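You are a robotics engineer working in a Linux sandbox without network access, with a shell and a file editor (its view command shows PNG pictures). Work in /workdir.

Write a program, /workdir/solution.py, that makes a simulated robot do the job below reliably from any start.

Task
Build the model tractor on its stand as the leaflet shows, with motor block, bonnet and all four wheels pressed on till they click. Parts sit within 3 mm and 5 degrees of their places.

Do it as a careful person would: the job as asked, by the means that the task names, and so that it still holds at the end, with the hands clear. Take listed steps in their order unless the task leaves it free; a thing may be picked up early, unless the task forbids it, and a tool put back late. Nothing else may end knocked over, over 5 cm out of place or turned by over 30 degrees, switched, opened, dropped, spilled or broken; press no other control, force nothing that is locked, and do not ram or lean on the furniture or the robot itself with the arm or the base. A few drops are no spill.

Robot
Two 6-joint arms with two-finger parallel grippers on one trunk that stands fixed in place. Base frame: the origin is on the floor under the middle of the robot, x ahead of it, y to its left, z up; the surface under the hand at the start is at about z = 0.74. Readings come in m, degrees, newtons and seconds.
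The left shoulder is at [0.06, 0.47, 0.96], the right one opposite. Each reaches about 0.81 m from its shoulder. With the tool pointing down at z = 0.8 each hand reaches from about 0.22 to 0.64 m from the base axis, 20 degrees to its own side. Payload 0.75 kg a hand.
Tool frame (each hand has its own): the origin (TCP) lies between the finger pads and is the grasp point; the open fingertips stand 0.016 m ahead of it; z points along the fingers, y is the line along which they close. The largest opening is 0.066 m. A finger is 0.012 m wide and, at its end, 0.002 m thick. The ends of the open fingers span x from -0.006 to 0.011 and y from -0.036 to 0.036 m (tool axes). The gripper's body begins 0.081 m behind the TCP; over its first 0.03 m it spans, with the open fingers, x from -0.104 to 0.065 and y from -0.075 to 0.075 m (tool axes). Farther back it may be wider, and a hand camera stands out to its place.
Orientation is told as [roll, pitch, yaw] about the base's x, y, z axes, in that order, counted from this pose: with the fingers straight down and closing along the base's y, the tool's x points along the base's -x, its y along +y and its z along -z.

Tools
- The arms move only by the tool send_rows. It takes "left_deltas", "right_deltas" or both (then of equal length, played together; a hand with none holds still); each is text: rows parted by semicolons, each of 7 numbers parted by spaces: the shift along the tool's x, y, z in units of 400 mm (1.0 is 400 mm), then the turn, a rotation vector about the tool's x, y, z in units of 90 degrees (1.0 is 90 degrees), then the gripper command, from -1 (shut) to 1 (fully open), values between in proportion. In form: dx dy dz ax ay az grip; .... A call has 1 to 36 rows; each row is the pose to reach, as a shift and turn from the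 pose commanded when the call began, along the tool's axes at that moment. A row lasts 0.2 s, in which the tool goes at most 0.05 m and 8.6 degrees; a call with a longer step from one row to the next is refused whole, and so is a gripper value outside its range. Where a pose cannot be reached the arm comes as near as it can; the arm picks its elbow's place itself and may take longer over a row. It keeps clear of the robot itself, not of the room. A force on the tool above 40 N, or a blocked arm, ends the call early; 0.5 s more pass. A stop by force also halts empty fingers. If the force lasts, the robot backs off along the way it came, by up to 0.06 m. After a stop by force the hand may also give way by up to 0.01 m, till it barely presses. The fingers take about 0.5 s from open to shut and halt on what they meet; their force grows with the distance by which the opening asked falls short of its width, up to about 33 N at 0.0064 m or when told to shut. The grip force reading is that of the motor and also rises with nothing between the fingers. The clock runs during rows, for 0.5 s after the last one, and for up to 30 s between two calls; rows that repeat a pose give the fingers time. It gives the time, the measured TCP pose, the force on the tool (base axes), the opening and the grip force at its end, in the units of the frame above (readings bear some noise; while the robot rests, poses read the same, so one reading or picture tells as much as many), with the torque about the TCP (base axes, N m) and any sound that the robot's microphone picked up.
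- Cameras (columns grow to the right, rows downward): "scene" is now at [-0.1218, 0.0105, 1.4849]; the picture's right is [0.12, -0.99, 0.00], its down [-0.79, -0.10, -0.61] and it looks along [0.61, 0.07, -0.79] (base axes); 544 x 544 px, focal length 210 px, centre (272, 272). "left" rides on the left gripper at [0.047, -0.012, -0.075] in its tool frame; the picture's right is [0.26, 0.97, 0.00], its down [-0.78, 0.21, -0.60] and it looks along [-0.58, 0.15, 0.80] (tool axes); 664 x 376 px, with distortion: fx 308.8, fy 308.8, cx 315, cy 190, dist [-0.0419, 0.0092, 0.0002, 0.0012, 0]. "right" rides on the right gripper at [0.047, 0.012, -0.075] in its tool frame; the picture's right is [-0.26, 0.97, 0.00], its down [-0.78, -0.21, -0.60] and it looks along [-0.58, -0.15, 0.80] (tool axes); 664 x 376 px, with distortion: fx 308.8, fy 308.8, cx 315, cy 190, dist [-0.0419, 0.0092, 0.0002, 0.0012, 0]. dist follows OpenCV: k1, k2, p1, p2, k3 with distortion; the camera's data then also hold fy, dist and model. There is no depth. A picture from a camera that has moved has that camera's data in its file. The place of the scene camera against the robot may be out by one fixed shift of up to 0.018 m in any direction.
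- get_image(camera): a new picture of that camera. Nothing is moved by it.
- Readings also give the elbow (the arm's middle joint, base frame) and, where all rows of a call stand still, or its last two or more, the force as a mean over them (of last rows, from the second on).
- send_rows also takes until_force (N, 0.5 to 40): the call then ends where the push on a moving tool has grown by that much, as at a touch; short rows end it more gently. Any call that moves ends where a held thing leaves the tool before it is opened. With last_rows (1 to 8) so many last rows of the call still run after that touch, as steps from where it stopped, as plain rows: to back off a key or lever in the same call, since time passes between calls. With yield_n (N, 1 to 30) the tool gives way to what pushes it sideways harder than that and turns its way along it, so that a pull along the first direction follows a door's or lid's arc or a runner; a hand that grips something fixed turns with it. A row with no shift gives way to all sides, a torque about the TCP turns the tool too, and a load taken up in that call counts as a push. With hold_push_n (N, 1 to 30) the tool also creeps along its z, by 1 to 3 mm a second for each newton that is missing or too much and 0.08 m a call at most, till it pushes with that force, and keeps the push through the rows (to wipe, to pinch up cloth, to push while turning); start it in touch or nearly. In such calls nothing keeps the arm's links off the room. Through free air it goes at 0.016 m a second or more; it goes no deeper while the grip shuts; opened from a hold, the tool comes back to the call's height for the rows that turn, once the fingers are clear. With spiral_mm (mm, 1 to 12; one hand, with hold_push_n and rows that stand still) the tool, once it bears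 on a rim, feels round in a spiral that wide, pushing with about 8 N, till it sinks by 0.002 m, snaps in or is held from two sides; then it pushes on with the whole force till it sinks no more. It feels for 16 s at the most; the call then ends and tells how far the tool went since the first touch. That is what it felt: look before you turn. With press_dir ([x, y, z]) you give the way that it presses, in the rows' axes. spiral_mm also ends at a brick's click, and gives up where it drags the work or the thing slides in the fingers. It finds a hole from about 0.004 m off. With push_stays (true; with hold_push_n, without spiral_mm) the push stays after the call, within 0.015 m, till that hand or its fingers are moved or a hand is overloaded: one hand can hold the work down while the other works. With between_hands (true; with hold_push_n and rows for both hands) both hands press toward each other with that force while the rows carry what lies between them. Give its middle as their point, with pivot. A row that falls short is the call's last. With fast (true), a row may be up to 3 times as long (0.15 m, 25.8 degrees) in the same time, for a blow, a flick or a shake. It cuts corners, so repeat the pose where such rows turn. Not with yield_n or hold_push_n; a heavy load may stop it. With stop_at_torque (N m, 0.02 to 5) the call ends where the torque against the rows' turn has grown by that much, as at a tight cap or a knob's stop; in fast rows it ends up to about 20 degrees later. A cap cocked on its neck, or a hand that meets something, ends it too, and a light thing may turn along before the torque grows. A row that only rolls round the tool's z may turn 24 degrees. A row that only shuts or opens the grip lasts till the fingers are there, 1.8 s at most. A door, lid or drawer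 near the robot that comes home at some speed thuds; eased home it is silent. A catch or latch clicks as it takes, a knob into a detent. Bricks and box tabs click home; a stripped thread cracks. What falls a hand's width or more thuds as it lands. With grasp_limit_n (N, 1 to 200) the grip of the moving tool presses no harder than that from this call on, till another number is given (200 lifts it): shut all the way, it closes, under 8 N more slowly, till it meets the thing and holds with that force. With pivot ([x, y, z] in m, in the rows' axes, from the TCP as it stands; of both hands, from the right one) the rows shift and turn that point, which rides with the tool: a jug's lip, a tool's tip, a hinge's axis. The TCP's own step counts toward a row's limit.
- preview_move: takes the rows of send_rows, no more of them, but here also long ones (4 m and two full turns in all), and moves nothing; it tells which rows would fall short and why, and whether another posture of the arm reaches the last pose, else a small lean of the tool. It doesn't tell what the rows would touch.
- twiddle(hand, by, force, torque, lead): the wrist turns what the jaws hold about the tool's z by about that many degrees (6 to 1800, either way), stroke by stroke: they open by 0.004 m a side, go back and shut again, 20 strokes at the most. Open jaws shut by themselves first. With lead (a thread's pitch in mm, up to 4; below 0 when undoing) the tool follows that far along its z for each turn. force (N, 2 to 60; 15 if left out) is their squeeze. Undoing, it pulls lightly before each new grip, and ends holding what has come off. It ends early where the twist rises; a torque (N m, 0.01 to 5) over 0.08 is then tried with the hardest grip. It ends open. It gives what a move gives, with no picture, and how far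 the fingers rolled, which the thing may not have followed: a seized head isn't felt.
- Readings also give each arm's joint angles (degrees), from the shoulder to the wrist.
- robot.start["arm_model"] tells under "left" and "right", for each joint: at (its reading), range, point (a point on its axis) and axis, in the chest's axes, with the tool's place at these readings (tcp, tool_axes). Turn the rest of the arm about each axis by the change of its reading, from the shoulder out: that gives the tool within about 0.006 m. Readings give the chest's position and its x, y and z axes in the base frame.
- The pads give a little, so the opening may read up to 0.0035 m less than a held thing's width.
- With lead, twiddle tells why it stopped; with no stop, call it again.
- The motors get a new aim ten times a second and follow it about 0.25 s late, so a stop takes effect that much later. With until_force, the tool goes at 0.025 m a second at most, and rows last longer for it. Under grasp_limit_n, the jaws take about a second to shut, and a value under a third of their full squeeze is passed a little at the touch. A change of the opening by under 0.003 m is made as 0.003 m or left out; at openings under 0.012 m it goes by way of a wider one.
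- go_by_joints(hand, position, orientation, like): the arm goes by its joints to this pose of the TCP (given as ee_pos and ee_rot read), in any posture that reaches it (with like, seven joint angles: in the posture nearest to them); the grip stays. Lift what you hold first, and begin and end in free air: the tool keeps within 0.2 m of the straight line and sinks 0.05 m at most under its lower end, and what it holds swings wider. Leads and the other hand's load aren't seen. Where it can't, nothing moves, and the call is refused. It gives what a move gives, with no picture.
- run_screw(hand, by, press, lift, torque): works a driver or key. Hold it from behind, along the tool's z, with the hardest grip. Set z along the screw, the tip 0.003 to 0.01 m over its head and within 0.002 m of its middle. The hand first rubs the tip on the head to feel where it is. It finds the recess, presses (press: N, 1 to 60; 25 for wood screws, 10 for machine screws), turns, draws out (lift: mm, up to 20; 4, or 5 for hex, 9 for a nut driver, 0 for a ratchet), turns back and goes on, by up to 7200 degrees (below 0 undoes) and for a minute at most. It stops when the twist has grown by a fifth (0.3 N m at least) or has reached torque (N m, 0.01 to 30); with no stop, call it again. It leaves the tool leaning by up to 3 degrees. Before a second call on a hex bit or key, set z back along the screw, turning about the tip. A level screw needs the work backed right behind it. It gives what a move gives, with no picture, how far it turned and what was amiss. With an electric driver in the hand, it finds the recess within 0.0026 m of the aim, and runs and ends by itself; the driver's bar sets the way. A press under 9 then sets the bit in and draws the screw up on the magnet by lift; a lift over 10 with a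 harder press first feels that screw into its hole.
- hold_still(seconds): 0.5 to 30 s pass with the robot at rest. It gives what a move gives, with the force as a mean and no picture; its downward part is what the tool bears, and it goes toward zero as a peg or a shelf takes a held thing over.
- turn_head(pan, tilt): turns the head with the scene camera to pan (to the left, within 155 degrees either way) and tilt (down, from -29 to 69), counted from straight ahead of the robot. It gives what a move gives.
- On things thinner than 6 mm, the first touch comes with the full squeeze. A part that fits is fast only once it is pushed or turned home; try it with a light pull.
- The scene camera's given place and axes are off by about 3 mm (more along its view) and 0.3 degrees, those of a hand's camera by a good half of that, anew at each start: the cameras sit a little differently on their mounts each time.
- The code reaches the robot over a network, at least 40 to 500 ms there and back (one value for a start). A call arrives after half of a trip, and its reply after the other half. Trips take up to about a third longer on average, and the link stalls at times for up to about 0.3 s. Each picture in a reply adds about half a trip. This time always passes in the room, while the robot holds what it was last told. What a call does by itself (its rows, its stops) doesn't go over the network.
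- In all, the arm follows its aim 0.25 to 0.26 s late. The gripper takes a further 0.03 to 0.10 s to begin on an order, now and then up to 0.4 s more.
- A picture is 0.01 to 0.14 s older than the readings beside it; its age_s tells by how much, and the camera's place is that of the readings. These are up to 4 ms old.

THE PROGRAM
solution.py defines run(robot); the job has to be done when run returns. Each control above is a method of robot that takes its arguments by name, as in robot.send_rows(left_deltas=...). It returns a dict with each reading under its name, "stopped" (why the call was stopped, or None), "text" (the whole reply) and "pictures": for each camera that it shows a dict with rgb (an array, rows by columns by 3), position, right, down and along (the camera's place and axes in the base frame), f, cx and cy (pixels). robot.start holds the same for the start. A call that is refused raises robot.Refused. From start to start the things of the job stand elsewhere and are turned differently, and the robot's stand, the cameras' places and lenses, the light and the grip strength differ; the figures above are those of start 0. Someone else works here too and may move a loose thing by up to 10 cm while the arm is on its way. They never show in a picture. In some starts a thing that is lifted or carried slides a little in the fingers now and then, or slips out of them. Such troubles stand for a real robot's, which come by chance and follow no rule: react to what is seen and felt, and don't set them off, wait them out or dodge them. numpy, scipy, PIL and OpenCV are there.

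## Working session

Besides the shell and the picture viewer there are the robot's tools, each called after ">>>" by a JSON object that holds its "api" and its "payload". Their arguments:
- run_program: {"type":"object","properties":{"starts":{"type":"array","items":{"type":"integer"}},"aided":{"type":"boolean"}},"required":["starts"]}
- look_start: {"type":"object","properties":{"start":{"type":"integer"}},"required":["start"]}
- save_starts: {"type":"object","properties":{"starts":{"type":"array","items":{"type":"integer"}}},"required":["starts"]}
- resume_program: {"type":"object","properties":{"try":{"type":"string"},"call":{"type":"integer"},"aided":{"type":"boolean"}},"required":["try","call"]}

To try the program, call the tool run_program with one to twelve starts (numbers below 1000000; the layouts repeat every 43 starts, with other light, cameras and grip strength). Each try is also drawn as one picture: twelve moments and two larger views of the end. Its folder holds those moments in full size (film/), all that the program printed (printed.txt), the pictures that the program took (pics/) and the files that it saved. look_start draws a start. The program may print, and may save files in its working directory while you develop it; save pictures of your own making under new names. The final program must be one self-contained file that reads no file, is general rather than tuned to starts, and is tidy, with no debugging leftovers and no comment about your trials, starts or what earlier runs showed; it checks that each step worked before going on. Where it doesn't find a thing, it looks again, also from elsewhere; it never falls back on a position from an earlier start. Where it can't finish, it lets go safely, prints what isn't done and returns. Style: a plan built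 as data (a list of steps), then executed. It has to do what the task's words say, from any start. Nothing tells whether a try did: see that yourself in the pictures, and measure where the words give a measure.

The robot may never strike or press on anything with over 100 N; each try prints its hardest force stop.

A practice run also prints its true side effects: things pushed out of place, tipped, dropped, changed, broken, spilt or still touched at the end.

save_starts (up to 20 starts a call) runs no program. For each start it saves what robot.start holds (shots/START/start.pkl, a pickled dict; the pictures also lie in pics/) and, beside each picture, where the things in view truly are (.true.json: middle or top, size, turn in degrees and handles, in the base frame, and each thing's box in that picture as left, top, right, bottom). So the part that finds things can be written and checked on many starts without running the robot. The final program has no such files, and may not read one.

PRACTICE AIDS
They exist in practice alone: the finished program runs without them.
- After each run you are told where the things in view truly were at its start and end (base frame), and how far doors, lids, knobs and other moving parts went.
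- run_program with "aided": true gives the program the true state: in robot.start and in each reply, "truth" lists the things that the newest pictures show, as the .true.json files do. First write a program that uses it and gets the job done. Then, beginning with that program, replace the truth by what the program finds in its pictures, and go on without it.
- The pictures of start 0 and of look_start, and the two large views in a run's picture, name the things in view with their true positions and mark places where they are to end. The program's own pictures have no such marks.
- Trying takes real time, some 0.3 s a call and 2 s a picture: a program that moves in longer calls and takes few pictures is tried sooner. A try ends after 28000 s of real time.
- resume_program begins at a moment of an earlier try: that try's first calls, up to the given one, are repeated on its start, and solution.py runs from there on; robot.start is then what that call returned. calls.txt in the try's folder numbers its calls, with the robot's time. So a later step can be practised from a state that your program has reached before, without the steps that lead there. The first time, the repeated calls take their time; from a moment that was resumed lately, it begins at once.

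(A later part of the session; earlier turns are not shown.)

```bash
cd /workdir && sed -n '/CHECKPOINT surveyed/,$p' runs/011_start4/dev.txt | cut -c1-230 | sed 's/  */ /g' | sed -E 's/ x\[[^]]*\] inpart/ in/' | head -190
```

```text
 100 #55 CHECKPOINT surveyed 55
 100 #55 Hold(8 left w26 tcp[488. 43. 810.] z[ 0.24 -0.1 -0.97] in z[-0.3 -0. -1. ] y[ 0. 1. -0.] p[20. -0. 70.])
 135 #57 saw l chassis 0.47 607 [0.7 0.4 1.6] [ 0.2 -0.1 -0.1]
 138 #59 align True [-1.6 -0.8 -1.2]0.3 [-0.4 0.1 -1.2]0.2
 141 #61 grip 0 gap 25.8 28.2
 141 #61 < pick chassis@[506. 35. 784.] tilt0 yaw157 cpu0.3
 144 #62 drag [477.77 33.96 740.69] 157.44 [20.1 -7.7 -6.1] [-0.36 0.24 1.1 ]
 145 #63 drag [449.43 32.93 741.32] 157.64 [18.1 -7.5 -7.8] [-0.99 0.15 1.73]
 147 #64 drag [421.87 32.55 741.86] 157.67 [17.7 -7.1 -6.2] [-0.33 0.31 2.23]
 149 #65 drag [394.1 34.09 742.26] 157.79 [18.1 -8.9 -5.9] [-0.53 1.05 2.67]
 153 #67 grip 42 gap 42.0 0.1
 156 #69 grip 66.0 gap 66.0 0.0
 162 #71 saw l chassis 0.45 860 [-8.3 -2.3 0.6] [ 0.3 0.1 -0.1]
 170 #74 saw r chassis 0.38 786 [-0.4 0.3 0.1] [0.1 0. 0. ]
 170 #74 CHECKPOINT moved 74
 182 #79 saw l motor block 0.45 279 [0.1 0.1 0.1] [-0.3 0.1 -0.2]
 182 #79 < inspect True motor block@[603. 325. 764.] tilt89 yaw-167 cpu5.5
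 182 #79 < pick Hold(157 left w30 tcp[601. 320. 773.] z[ 0.02 0.02 -1. ] in z[ 0. -1. 0.] y[-0. 0. -1.] p[ 3. 11. 15.]) cpu5.3
 200 #81 saw l motor block 0.4 345 [ 0.2 1.4 -0.1] [ 0.1 -0.3 0.4]
 207 #84 align True [-0.1 -2.7 -0.5]0.5 [-2.3 -0.7 -5.4]0.7 [-0.9 0.1 0.9]0.2
 210 #86 grip 0 gap 29.4 28.0
 210 #86 < pick motor block@[603. 324. 764.] tilt89 yaw-167 cpu0.3
 212 #88 saw l motor block 0.38 418 [-0.5 0.2 0.1] [ 0.8 -0.1 0.3]
 212 #88 < stop Hold(154 left w30 tcp[444. 260. 772.] z[-0.01 -0.01 -1. ] in z[-0. -1. 0.] y[-0. -0. -1.] p[ 2. 11. 15.]) cpu0.0
 219 #90 saw l motor block 0.39 421 [0. 0.2 0. ] [0.2 0.1 0.3]
 223 #93 align True [-2.5 0.3 -2.4]0.4 [-1.9 -0.7 -2.2]0.5 [ 1. -1. -1.4]0.2
 226 #95 grip 45 gap 45.4 0.2
 228 #96 < put motor block@[442. 256. 765.] tilt90 yaw-40 cpu1.1
 230 #97 grip 66.0 gap 66.0 0.0
 237 #101 saw l motor block 0.43 240 [-0.5 0.4 -0.1] [ 0.1 0.3 -0.1]
 237 #101 < inspect True motor block@[442. 257. 763.] tilt90 yaw-40 cpu5.6
 237 #101 < pick Hold(98 left w58 tcp[436. 250. 771.] z[ 0.46 0.54 -0.7 ] in z[-0. -0.7 -0.7] y[1. 0. 0.] p[ 0. 9. 28.]) cpu5.3
 253 #103 saw l motor block 0.36 363 [1.2 0.9 1.1] [-0.1 -0.2 0.2]
 256 #105 align True [ 0.1 -3.4 1.4]0.4 [ 0.1 0.4 -0.3]0.2
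 259 #107 grip 0 gap 57.4 27.7
 259 #107 < pick motor block@[440. 256. 763.] tilt90 yaw-40 cpu0.3
 261 #109 saw l motor block 0.34 472 [-0. 0.4 0.1] [-0. -0.2 0.3]
 261 #109 < stop Hold(66 left w58 tcp[431. 257. 777.] z[ 0.7 0.12 -0.71] in z[-0. -0.7 -0.7] y[ 1. -0. -0.] p[ 0. 9. 28.]) cpu0.0
 268 #111 saw l motor block 0.25 471 [-0. -0.1 0. ] [ 0.1 -0. 0.1]
 272 #113 align True [-2.5 -1.6 -1.5]0.6 [-0.7 1. -1.2]0.4
 275 #115 grip 66.0 gap 66.0 0.1
 277 #116 < put motor block@[441. 256. 768.] tilt0 yaw100 cpu0.8
 284 #120 saw l motor block 0.37 280 [0.2 0.1 0.5] [-0.2 0. 0.2]
 284 #120 < inspect True motor block@[443. 257. 768.] tilt0 yaw101 cpu5.1
 284 #120 < pick Hold(0 left w27 tcp[443. 262. 775.] z[ 0.01 0. -1. ] in z[-0. 0. -1.] y[ 0. 1. -0.] p[ 5. -0. 26.]) cpu0.0
 296 #122 saw l motor block 0.35 334 [-0. 0.4 0.8] [ 0.2 -0. -0.5]
 298 #123 align True [-0.4 -0.9 -0.4]0.3
 300 #125 grip 0 gap 27.6 28.1
 300 #125 < pick motor block@[442. 257. 768.] tilt0 yaw100 cpu0.4
 302 #127 saw l motor block 0.36 408 [ 0.5 -0.1 -0.6] [0.1 1. 0.2]
 302 #127 GOAL Hold(0 left w27 tcp[375. 44. 834.] z[-0.01 0.01 -1. ] in z[ 0. -0. -1.] y[ 0. 1. -0.] p[ 4. 0. 28.])
 302 #127 CHECKPOINT fetched motor block 127
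 319 #131 saw l motor block 0.45 408 [ 0. -0. 0.] [-0. -0. 0.]
 319 #131 saw l chassis 0.68 130 [-0.3 0.8 0.6] [0.2 0. 0. ]
 319 #132 saw r chassis 0.37 662 [-0.9 0.7 -1.9] [0.2 0.2 0.3]
 319 #132 saw r motor block 0.51 128 [-0.2 0.1 0.2] [-0. -0.2 -0.1]
 323 #134 align True [ 1.1 -0.7 0.2]0.6 [ 0.1 -0.1 -1.3]0.6
 323 #135 saw l motor block 0.45 408 [ 0. -0. -0.] [0. 0.1 0. ]
 323 #135 saw l chassis 0.64 141 [-0.1 0.4 0.4] [ 0.1 0. -0. ]
 323 #136 saw r chassis 0.38 612 [-0.1 -0.4 -0.1] [-0. 0. 0.]
 323 #136 saw r motor block 0.46 116 [-0.1 0.1 -0. ] [ 0. -0.1 -0. ]
 344 #150 align True [-0.8 0.6 -0.8]0.5 [-1.2 1.3 -0.7]0.5 [ 0.9 0.1 -0.5]0.8 [ 0.8 0.8 -1.4]0.7 [0.6 0.1 0.2]0.7 [-0.6 -1. 2.8]0.3 [-0.9 -0.4 -0.4]0.2 [-0.9 -0.3 -0.9]0.2 [-0.4 0.2 -1.7]0.3 [ 0.1 0.6 -1.9]0.3 [ 0.7 -0.2
 344 #150 push start [ 0.2 -0.1 9.9] [ 0.2 0.1 -0.3] F [-2. 3.6 0. ] gap 27.6
 346 #151 push down [0.2 0.2 6.5] [ 0.2 0.1 -0.4] F [ 1.3 -1.7 2.5] gap 27.6
 350 #152 push wiggle 1.5 [0.5 0.1 2.8] [ 0. -0.2 -0.1] F [ 4.8 -7.9 2.2] gap 27.6
 352 #153 push seat [0.3 0.3 1.2] [-0.1 -0.3 -0.1] F [-5.4 10.2 3.1] gap 27.6
 353 #154 push force 4 [0.3 0.3 1.2] [-0.1 -0.3 -0.1] F [-3. 3.7 5. ] gap 27.6
 354 #155 push force 8 [0.4 0.3 1. ] [-0.1 -0.4 -0.1] F [0. 1.1 8.9] gap 27.6
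 356 #156 push force 12 [0.3 0.3 0.7] [-0.1 -0.6 -0. ] F [-3.5 5.1 14.8] gap 27.6
 357 #157 >> heard: snap
 357 #157 push force 16 [ 0.7 0.5 -0.3] [-0.2 -0.8 -0.1] F [-2.9 4. 15.8] gap 27.6
 359 #158 push force 20 [ 0.7 0.6 -0.3] [-0.2 -0.9 -0.1] F [-5.5 6.4 20.9] gap 27.6
 360 #159 push force 25 [ 0.7 0.5 -0.3] [-0.4 -1.1 -0.2] F [-1.1 3.3 25.6] gap 27.6
 362 #160 push force 30 [ 0.9 0.4 -0.5] [-0.4 -1.1 -0.2] F [ 0.2 -0.2 29. ] gap 27.6
 366 #162 saw l motor block 0.38 412 [-0.3 0. 0.5] [ 0.1 0.7 -0.2]
 366 #162 saw l chassis 0.52 199 [ 0.9 0.4 -0. ] [ 0.1 -0.1 0. ]
 366 #163 saw r chassis 0.38 599 [-0.2 -0. -0.2] [-0. 0. 0.]
 366 #163 saw r motor block 0.43 111 [ 0.1 -0. 0.1] [0.1 0.1 0. ]
 366 #163 push seen [-0.4 0. -0.1] [-0.4 -0.4 -0.2] F [ 0.2 -1.6 3. ] gap 27.6
 368 #164 grip 44 gap 43.6 0.2
 371 #165 < insert motor block@[378. 41. 825.] tilt1 yaw158 cpu3.5
 371 #166 saw l chassis 0.5 281 [-0.8 -0.3 -0. ] [-0.1 0.1 0. ]
 371 #166 saw l motor block 0.35 341 [ 0.2 -0.2 0.9] [0.5 0.7 0. ]
 371 #167 saw r chassis 0.38 614 [-0.1 -0.1 -0.1] [-0. 0. -0.]
 371 #167 saw r motor block 0.48 163 [ 0.1 0.1 -0.5] [-0. 0. -0.]
 371 #167 RESULT motor block [-0.26 0.12 0.29] [ 0.1 0.31 -0.23] truth [(array([23.8, -0.1, 85. ]), 0)] model [22.99 1.72 84.93]
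 384 #170 grip 0 gap 0.0 21.9
 386 #171 align True [-0.5 -0.5 -0.1]0.2
 388 #173 press 4 0.05 F [ 1.2 -1.4 9.9]
 390 #174 press 8 0.05 F [ 0.1 0.5 13.9]
 392 #175 press 12 0.15 F [-4. 5.5 16.9]
 393 #176 press 16 0.05 F [-0.7 -0.2 20.5]
 395 #177 press 20 0.15 F [-2. 2.2 23.8]
 396 #178 press 25 0.05 F [ 2.6 -3.9 29.6]
 398 #179 >> stopped in row 4 (left hand): the force on the tool passed its limit at 40 N (the readings are from after the stop); the commanded pose is now the measured one
 398 #179 press 30 0.15 F [ 3.3 -3.7 1.8]
 400 #180 < press False motor block@[378. 41. 825.] tilt0 yaw158 cpu0.9
 400 #181 saw l chassis 0.45 276 [-0.5 0.8 0.6] [0.1 0.1 0.1]
 400 #181 saw l motor block 0.31 210 [0.4 0.3 0.5] [-0.1 0.8 -0.3]
 400 #182 saw r chassis 0.62 33 [-1.7 -1.8 2. ] [-0.2 0.1 -0.1]
 400 #182 NOT SEEN right motor block
 400 #182 RESULT motor block [-0.14 0.29 0.74] [-0. 1.09 -0.56] truth [(array([23.8, -0.1, 85. ]), 0)] model [22.99 1.72 84.93]
 402 #183 grip 66.0 gap 66.0 0.0
 410 #188 < inspect False grille@[529. 184. 762.] tilt1 yaw25 cpu5.1
 433 #200 saw l grille 0.34 110 [ 0. -0.2 -0.5] [ 0.4 0.3 -0.1]
 433 #200 < inspect True grille@[592. 190. 763.] tilt1 yaw30 cpu3.8
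 433 #200 < pick Hold(26 left w30 tcp[583. 185. 771.] z[ 0.23 0.15 -0.96] in z[ 0.3 0. -1. ] y[-0. -1. 0.] p[-10. -0. 22.]) cpu0.0
 444 #202 saw l grille 0.44 117 [-0.6 0.5 -0.4] [0.3 0.1 0.2]
 450 #205 align True [ -4.9 4. -12.8]1.6 [ 0.4 -1.4 1.3]0.5 [-0.6 0.2 0. ]0.3
 453 #207 grip 0 gap 29.2 27.8
 453 #207 < pick grille@[592. 190. 763.] tilt1 yaw31 cpu0.3
 455 #209 saw l grille 0.45 152 [-0. -0. -0.7] [-0.1 -0.1 -0.3]
 455 #209 GOAL Hold(7 left w30 tcp[350. 55. 829.] z[-0.24 0.09 -0.97] in z[ 0.3 0. -1. ] y[ 0. -1. -0.] p[-10. -0. 23.])
 455 #209 CHECKPOINT fetched grille 209
 466 #212 saw l grille 0.37 153 [-0.1 -0. -0.1] [ 0. 0. -0.]
 466 #212 saw l chassis 0.34 801 [-0.3 -0. -0. ] [-0. 0.1 0.2]
 466 #213 saw r chassis 0.37 639 [-0.8 0.6 -1.9] [0.2 0.2 0.1]
 466 #213 saw r grille 0.41 68 [ 0.3 -0. 0.3] [-0. -0. 0.]
 476 #217 align False [-2.2 4.6 -4.1]1.4 [ 0.6 -0.5 -5.3]0.2 [-0.3 0.9 0.6]0.0 [-0.8 1.7 -3.8]0.1
 476 #218 saw l grille 0.46 142 [-0.2 -0. -0.2] [0.1 0.4 0. ]
 476 #218 saw l chassis 0.33 871 [ 0.2 0.4 -0.1] [ 0.1 -0. 0. ]
 476 #219 saw r chassis 0.39 598 [-0.3 -0.4 0.1] [-0. 0.1 -0. ]
 476 #219 saw r grille 0.35 67 [ 0.2 -0. 0.2] [-0. -0.1 0. ]
 494 #231 align False [ 1.3 -0.5 2.3]0.3 [ 1.1 -0.9 2. ]0.3 [-1.4 0.1 0.6]0.4 [-0.9 -0.5 -0.6]0.4 [-0.6 -0.7 -0.8]0.4 [ 1.1 2.3 -0.9]0.2 [ 0.4 2.2 -3.9]0.2 [ 0.6 -2.8 3.2]0.7 [-0.8 -0.9 0.4]0.2 [-0.2 1.4 -1.1]0.6 [-0.1 
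 494 #231 push start [1.2 0.7 9.9] [-0. -0.4 0.1] F [-2.7 5.1 1.7] gap 29.2
 496 #232 push down [-1. 0.9 5.7] [ 0.2 -0. 0.2] F [0.5 0. 3.4] gap 29.2
 501 #233 push wiggle 1.5 [-0.5 0.5 1.3] [ 0.2 -0.1 -0.2] F [-1.9 2.8 2. ] gap 29.2
 502 #234 push seat [-0.4 0.4 -0. ] [ 0.2 -0.2 -0.3] F [-1.4 1.1 1.7] gap 29.2
 503 #235 push force 4 [-0.6 0.4 -1.4] [ 0.3 -0.2 -0.6] F [-3.3 3.8 8.4] gap 29.2
 505 #237 saw l grille 0.49 149 [-0.2 -0.1 -0.1] [ 0.1 0.7 -0.1]
 505 #237 saw l chassis 0.31 861 [ 0.1 -0. -0. ] [-0. -0. 0.]
 505 #238 saw r chassis 0.37 577 [-0.5 -0.2 -0.1] [-0. 0.1 0. ]
 505 #238 saw r grille 0.32 61 [ 0.1 -0.1 0.3] [-0. -0. -0.]
 505 #238 push seen [-0.9 0.3 -1.3] [ 0.5 0.5 -0.7] F [-2.7 4.5 4.5] gap 29.2
 507 #239 grip 45 gap 45.2 0.0
 509 #240 < insert grille@[341. 58. 819.] tilt1 yaw157 cpu2.9
 509 #241 saw l chassis 0.34 1079 [ 0.1 -0. -0.7] [-0.1 -0. -0.1]
 509 #241 saw l grille 0.34 125 [0.4 0.2 0.9] [-0.3 1.1 -0.2]
 509 #242 saw r chassis 0.39 636 [-0.1 -0. -0.2] [ 0. 0. -0.]
 509 #242 saw r grille 0.44 81 [0.1 0. 0. ] [ 0.1 -0.2 0. ]
 509 #242 RESULT grille [-0.63 0.38 -0.44] [ 0.2 1.43 -0.94] truth [(array([63.7, -0.2, 81. ]), 0)] model [65.31 0.02 80.32]
 515 #244 grip 66.0 gap 66.0 0.1
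 523 #248 saw l dash 0.26 124 [ 0.5 0.4 -0.3] [ 0.4 -0.2 0.1]
 523 #248 < inspect True dash@[467. 339. 771.] tilt1 yaw101 cpu4.8
 523 #248 < pick Hold(28 left w30 tcp[467. 338. 789.] z[ 0.01 0.01 -1. ] in z[ 0. 0. -1.] y[ 0. -1. 0.] p[-3. -0. 40.]) cpu0.1
 532 #250 saw l dash 0.45 161 [-0.2 0.7 -0.5] [ 0.5 -0.2 -0.4]
 537 #252 align True [-4.6 2.2 -5.6]1.1 [ 0.7 0.3 -0.3]0.1
 539 #254 grip 0 gap 29.2 27.6
 539 #254 < pick dash@[467. 339. 770.] tilt1 yaw101 cpu0.2
 542 #256 saw l dash 0.4 173 [-0.1 -0.1 -0.5] [-0.2 -0.1 0.1]
 542 #256 GOAL Hold(8 left w30 tcp[423. 25. 862.] z[-0. -0. -1.] in z[-0. 0. -1.] y[-0. -1. -0.] p[-4. -0. 42.])
 542 #256 CHECKPOINT fetched dash 256
 550 #259 saw l dash 0.38 172 [-0. 0. -0.1] [ 0.4 -0.7 -0. ]
 550 #259 saw l chassis 0.35 447 [1.1 0.4 0.4] [ 0.1 -0.2 -0.1]
 550 #260 saw r chassis 0.38 801 [ 0.6 0.8 -1.7] [ 0.2 -0. 0.2]
 550 #260 saw r dash 0.33 51 [ 0.3 -0.1 0.3] [-0. 0.1 0. ]
 567 #272 align True [-2.4 3.7 -3.8]0.9 [-0.6 0.9 -2.9]0.2 [ 1. -0.9 -2.8]0.6 [-0.2 0.3 -2.3]0.2 [-0.6 1.2 -2. ]0.2 [ 0.3 -1.8 3.3]0.6 [ 0. -1.5 2.8]0.4 [ 0.4 1.2 -0.5]0.2 [ 0.4 1.5 -1.6]0.2 [-0.6 2.1 -3.4]0.6 [ 1.8 -
 567 #273 saw l dash 0.38 176 [-0.1 0. -0.1] [ 0.1 -0. -0.1]
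 567 #273 saw l chassis 0.34 445 [-0. 0.4 0.6] [ 0.1 0. -0. ]
 567 #274 saw r chassis 0.37 778 [-0.1 -0.4 0.3] [-0.1 0. 0. ]
 567 #274 saw r dash 0.33 57 [ 0.2 -0.1 0.3] [-0. 0.1 -0. ]
 586 #287 align False [-0.8 1.7 -2.3]0.7 [-0.8 1.1 -5.3]0.5 [-1.2 1.8 -4.9]0.5 [-0.5 1.1 -2.5]0.2 [ 1.2 -1.4 1.6]0.8 [ 1.6 -2.8 5.8]0.9 [-2.1 1.9 -1.9]0.9 [-0.3 -0.2 -2.1]0.2 [ 0.5 -1.8 1. ]0.6 [-1.2 0.8 -0.8]0.2 [-0.8 
 586 #287 push start [ 0. 0.1 11.7] [ 0. 0.1 -0. ] F [-1.6 2.6 -0.6] gap 29.2
 588 #288 push down [-0.2 1. 5.9] [0.1 0.4 0. ] F [ 1.1 -2.3 6.7] gap 29.2
 593 #289 push wiggle 1.5 [ 1. -0.1 -1.1] [-0.2 -0.1 -0. ] F [ 8.9 -11.9 7.7] gap 29.2
 594 #290 push seat [ 0.9 0. -1.2] [-0.2 -0. -0. ] F [-0.9 1.2 3.7] gap 29.2
 596 #291 push force 4 [ 0.5 0.1 -1.3] [-0.2 0.1 -0. ] F [ 5.1 -8.3 11.8] gap 29.2
 597 #293 saw l dash 0.37 181 [-0.1 0. -0. ] [ 0.1 -0.1 -0.1]
 597 #293 saw l chassis 0.35 453 [0.8 0.2 0.1] [ 0. -0.2 0. ]
 597 #294 saw r chassis 0.37 775 [-0. -0.1 -0.1] [-0. 0. 0.]
 597 #294 saw r dash 0.29 54 [ 0.2 -0. 0.1] [ 0. 0. -0.1]
 597 #294 push seen [ 0. -0. -1.1] [-0.1 0. -0.2] F [ 0.6 -2.1 5. ] gap 29.2
 599 #295 grip 45 gap 45.2 0.0
 602 #296 < insert dash@[421. 25. 841.] tilt0 yaw158 cpu2.1
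 602 #297 saw l chassis 0.37 520 [ 0.4 -0.2 -0.2] [-0.1 -0.1 -0. ]
 602 #297 saw l dash 0.28 154 [0.1 0. 0.8] [ 0.1 -0.1 0.2]
 602 #298 saw r chassis 0.38 780 [-0. -0.1 -0. ] [-0. 0. -0.]
 602 #298 saw r dash 0.33 84 [ 0.1 -0. 0.1] [ 0.1 0.1 -0.1]
 602 #298 RESULT dash [ 0.15 0.05 -0.21] [ 0.14 -0.06 -0.11] truth [(array([-20.2, -0.6, 102. ]), 0)] model [-21.96 0.03 101.83]
 615 #303 saw r bonnet 0.42 246 [ 0.1 -0.2 0. ] [ 0.4 0.1 -0.2]
 615 #303 < inspect True bonnet@[ 622. -249. 762.] tilt2 yaw99 cpu4.9
 615 #303 < pick NOHOLD cpu2.4
 615 #303 TROUBLE bonnet there is no way to take the bonnet
 631 #307 saw r rear wheel 0.52 171 [ 0.8 -0.5 0.9] [-1.3 -0.7 -0.1]
 631 #307 < inspect True rear wheel@[ 511. -313. 792.] tilt90 yaw0 cpu3.5
 631 #307 flipped
 631 #307 < pick Hold(3 right w21 tcp[ 477. -313. 806.] z[ 0.14 0. -0.99] in z[-0.3 1. 0. ] y[0. 0. 1.] p[ 35. -10. 10.]) cpu0.0
 645 #309 saw r rear wheel 0.7 94 [-3.4 2.8 -0. ] [-0.1 0.3 0.5]
 652 #313 align True [-2.9 6.8 -1.2]0.8 [ 1.1 1.1 -1.4]0.1 [-0.8 0.5 -3.7]0.2 [ 0.1 -0.9 0.2]0.4
 655 #315 grip 0 gap 21.6 28.3
```

```bash
cd /workdir; ls; ls src dev runs; wc -l src/*.py dev/x3.py dev/hooks*.py
```

```text
dev
pics
runs
shots
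solution.py
src
src_v1
start0
v
dev:
ba.py
ba0.py
basic.py
build.py
cast.pkl
chassis_fit.pkl
chassis_views.pkl
cr2.py
crops.py
d1.py
d2.py
d3.py
d4.py
d5.py
d6.py
det.py
e1.py
e2.py
e3.py
e4.py
f1.py
f2.py
f3.py
f4.py
f5.py
f6.py
f7.py
fit.json
g1.py
g2.py
g3.py
h1.py
h2.py
h3.py
hooks.py
hooks2.py
k1.py
k2.py
k3.py
k4.py
k5.py
k6.py
kin.py
lib.py
models0.py
mont.py
sh2.py
sheet.py
survey.pkl
t1.py
t2.py
t3.py
t4.py
tab.py
tab2.py
views_air.pkl
views_ballast.pkl
views_bonnet.pkl
views_dash.pkl
views_exhaust.pkl
views_front.pkl
views_grille.pkl
views_motor.pkl
views_mudguard.pkl
views_rear.pkl
views_roll.pkl
views_seat.pkl
views_steering.pkl
x1.py
x2.py
x3.py

runs:
002_start1
005_start0
006_start25
006_start6
007_start25
007_start6
008_start25
009_start20
009_start3
009_start35
009_start39
009_start5
009_start8
010_start2
010_start4
011_start2
011_start3
011_start4

src:
a_geom.py
b_solids.py
c0_colours.py
c1_models.py
d_vision.py
e_arms.py
f_kit.py
g_space.py
h_search.py
h_ways.py
i_skills.py
j_build.py
k_plan.py
   110 src/a_geom.py
   165 src/b_solids.py
    27 src/c0_colours.py
   147 src/c1_models.py
   242 src/d_vision.py
   347 src/e_arms.py
   129 src/f_kit.py
    68 src/g_space.py
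   174 src/h_search.py
   112 src/h_ways.py
   227 src/i_skills.py
   208 src/j_build.py
    33 src/k_plan.py
    88 dev/x3.py
    60 dev/hooks.py
    55 dev/hooks2.py
  2192 total
```

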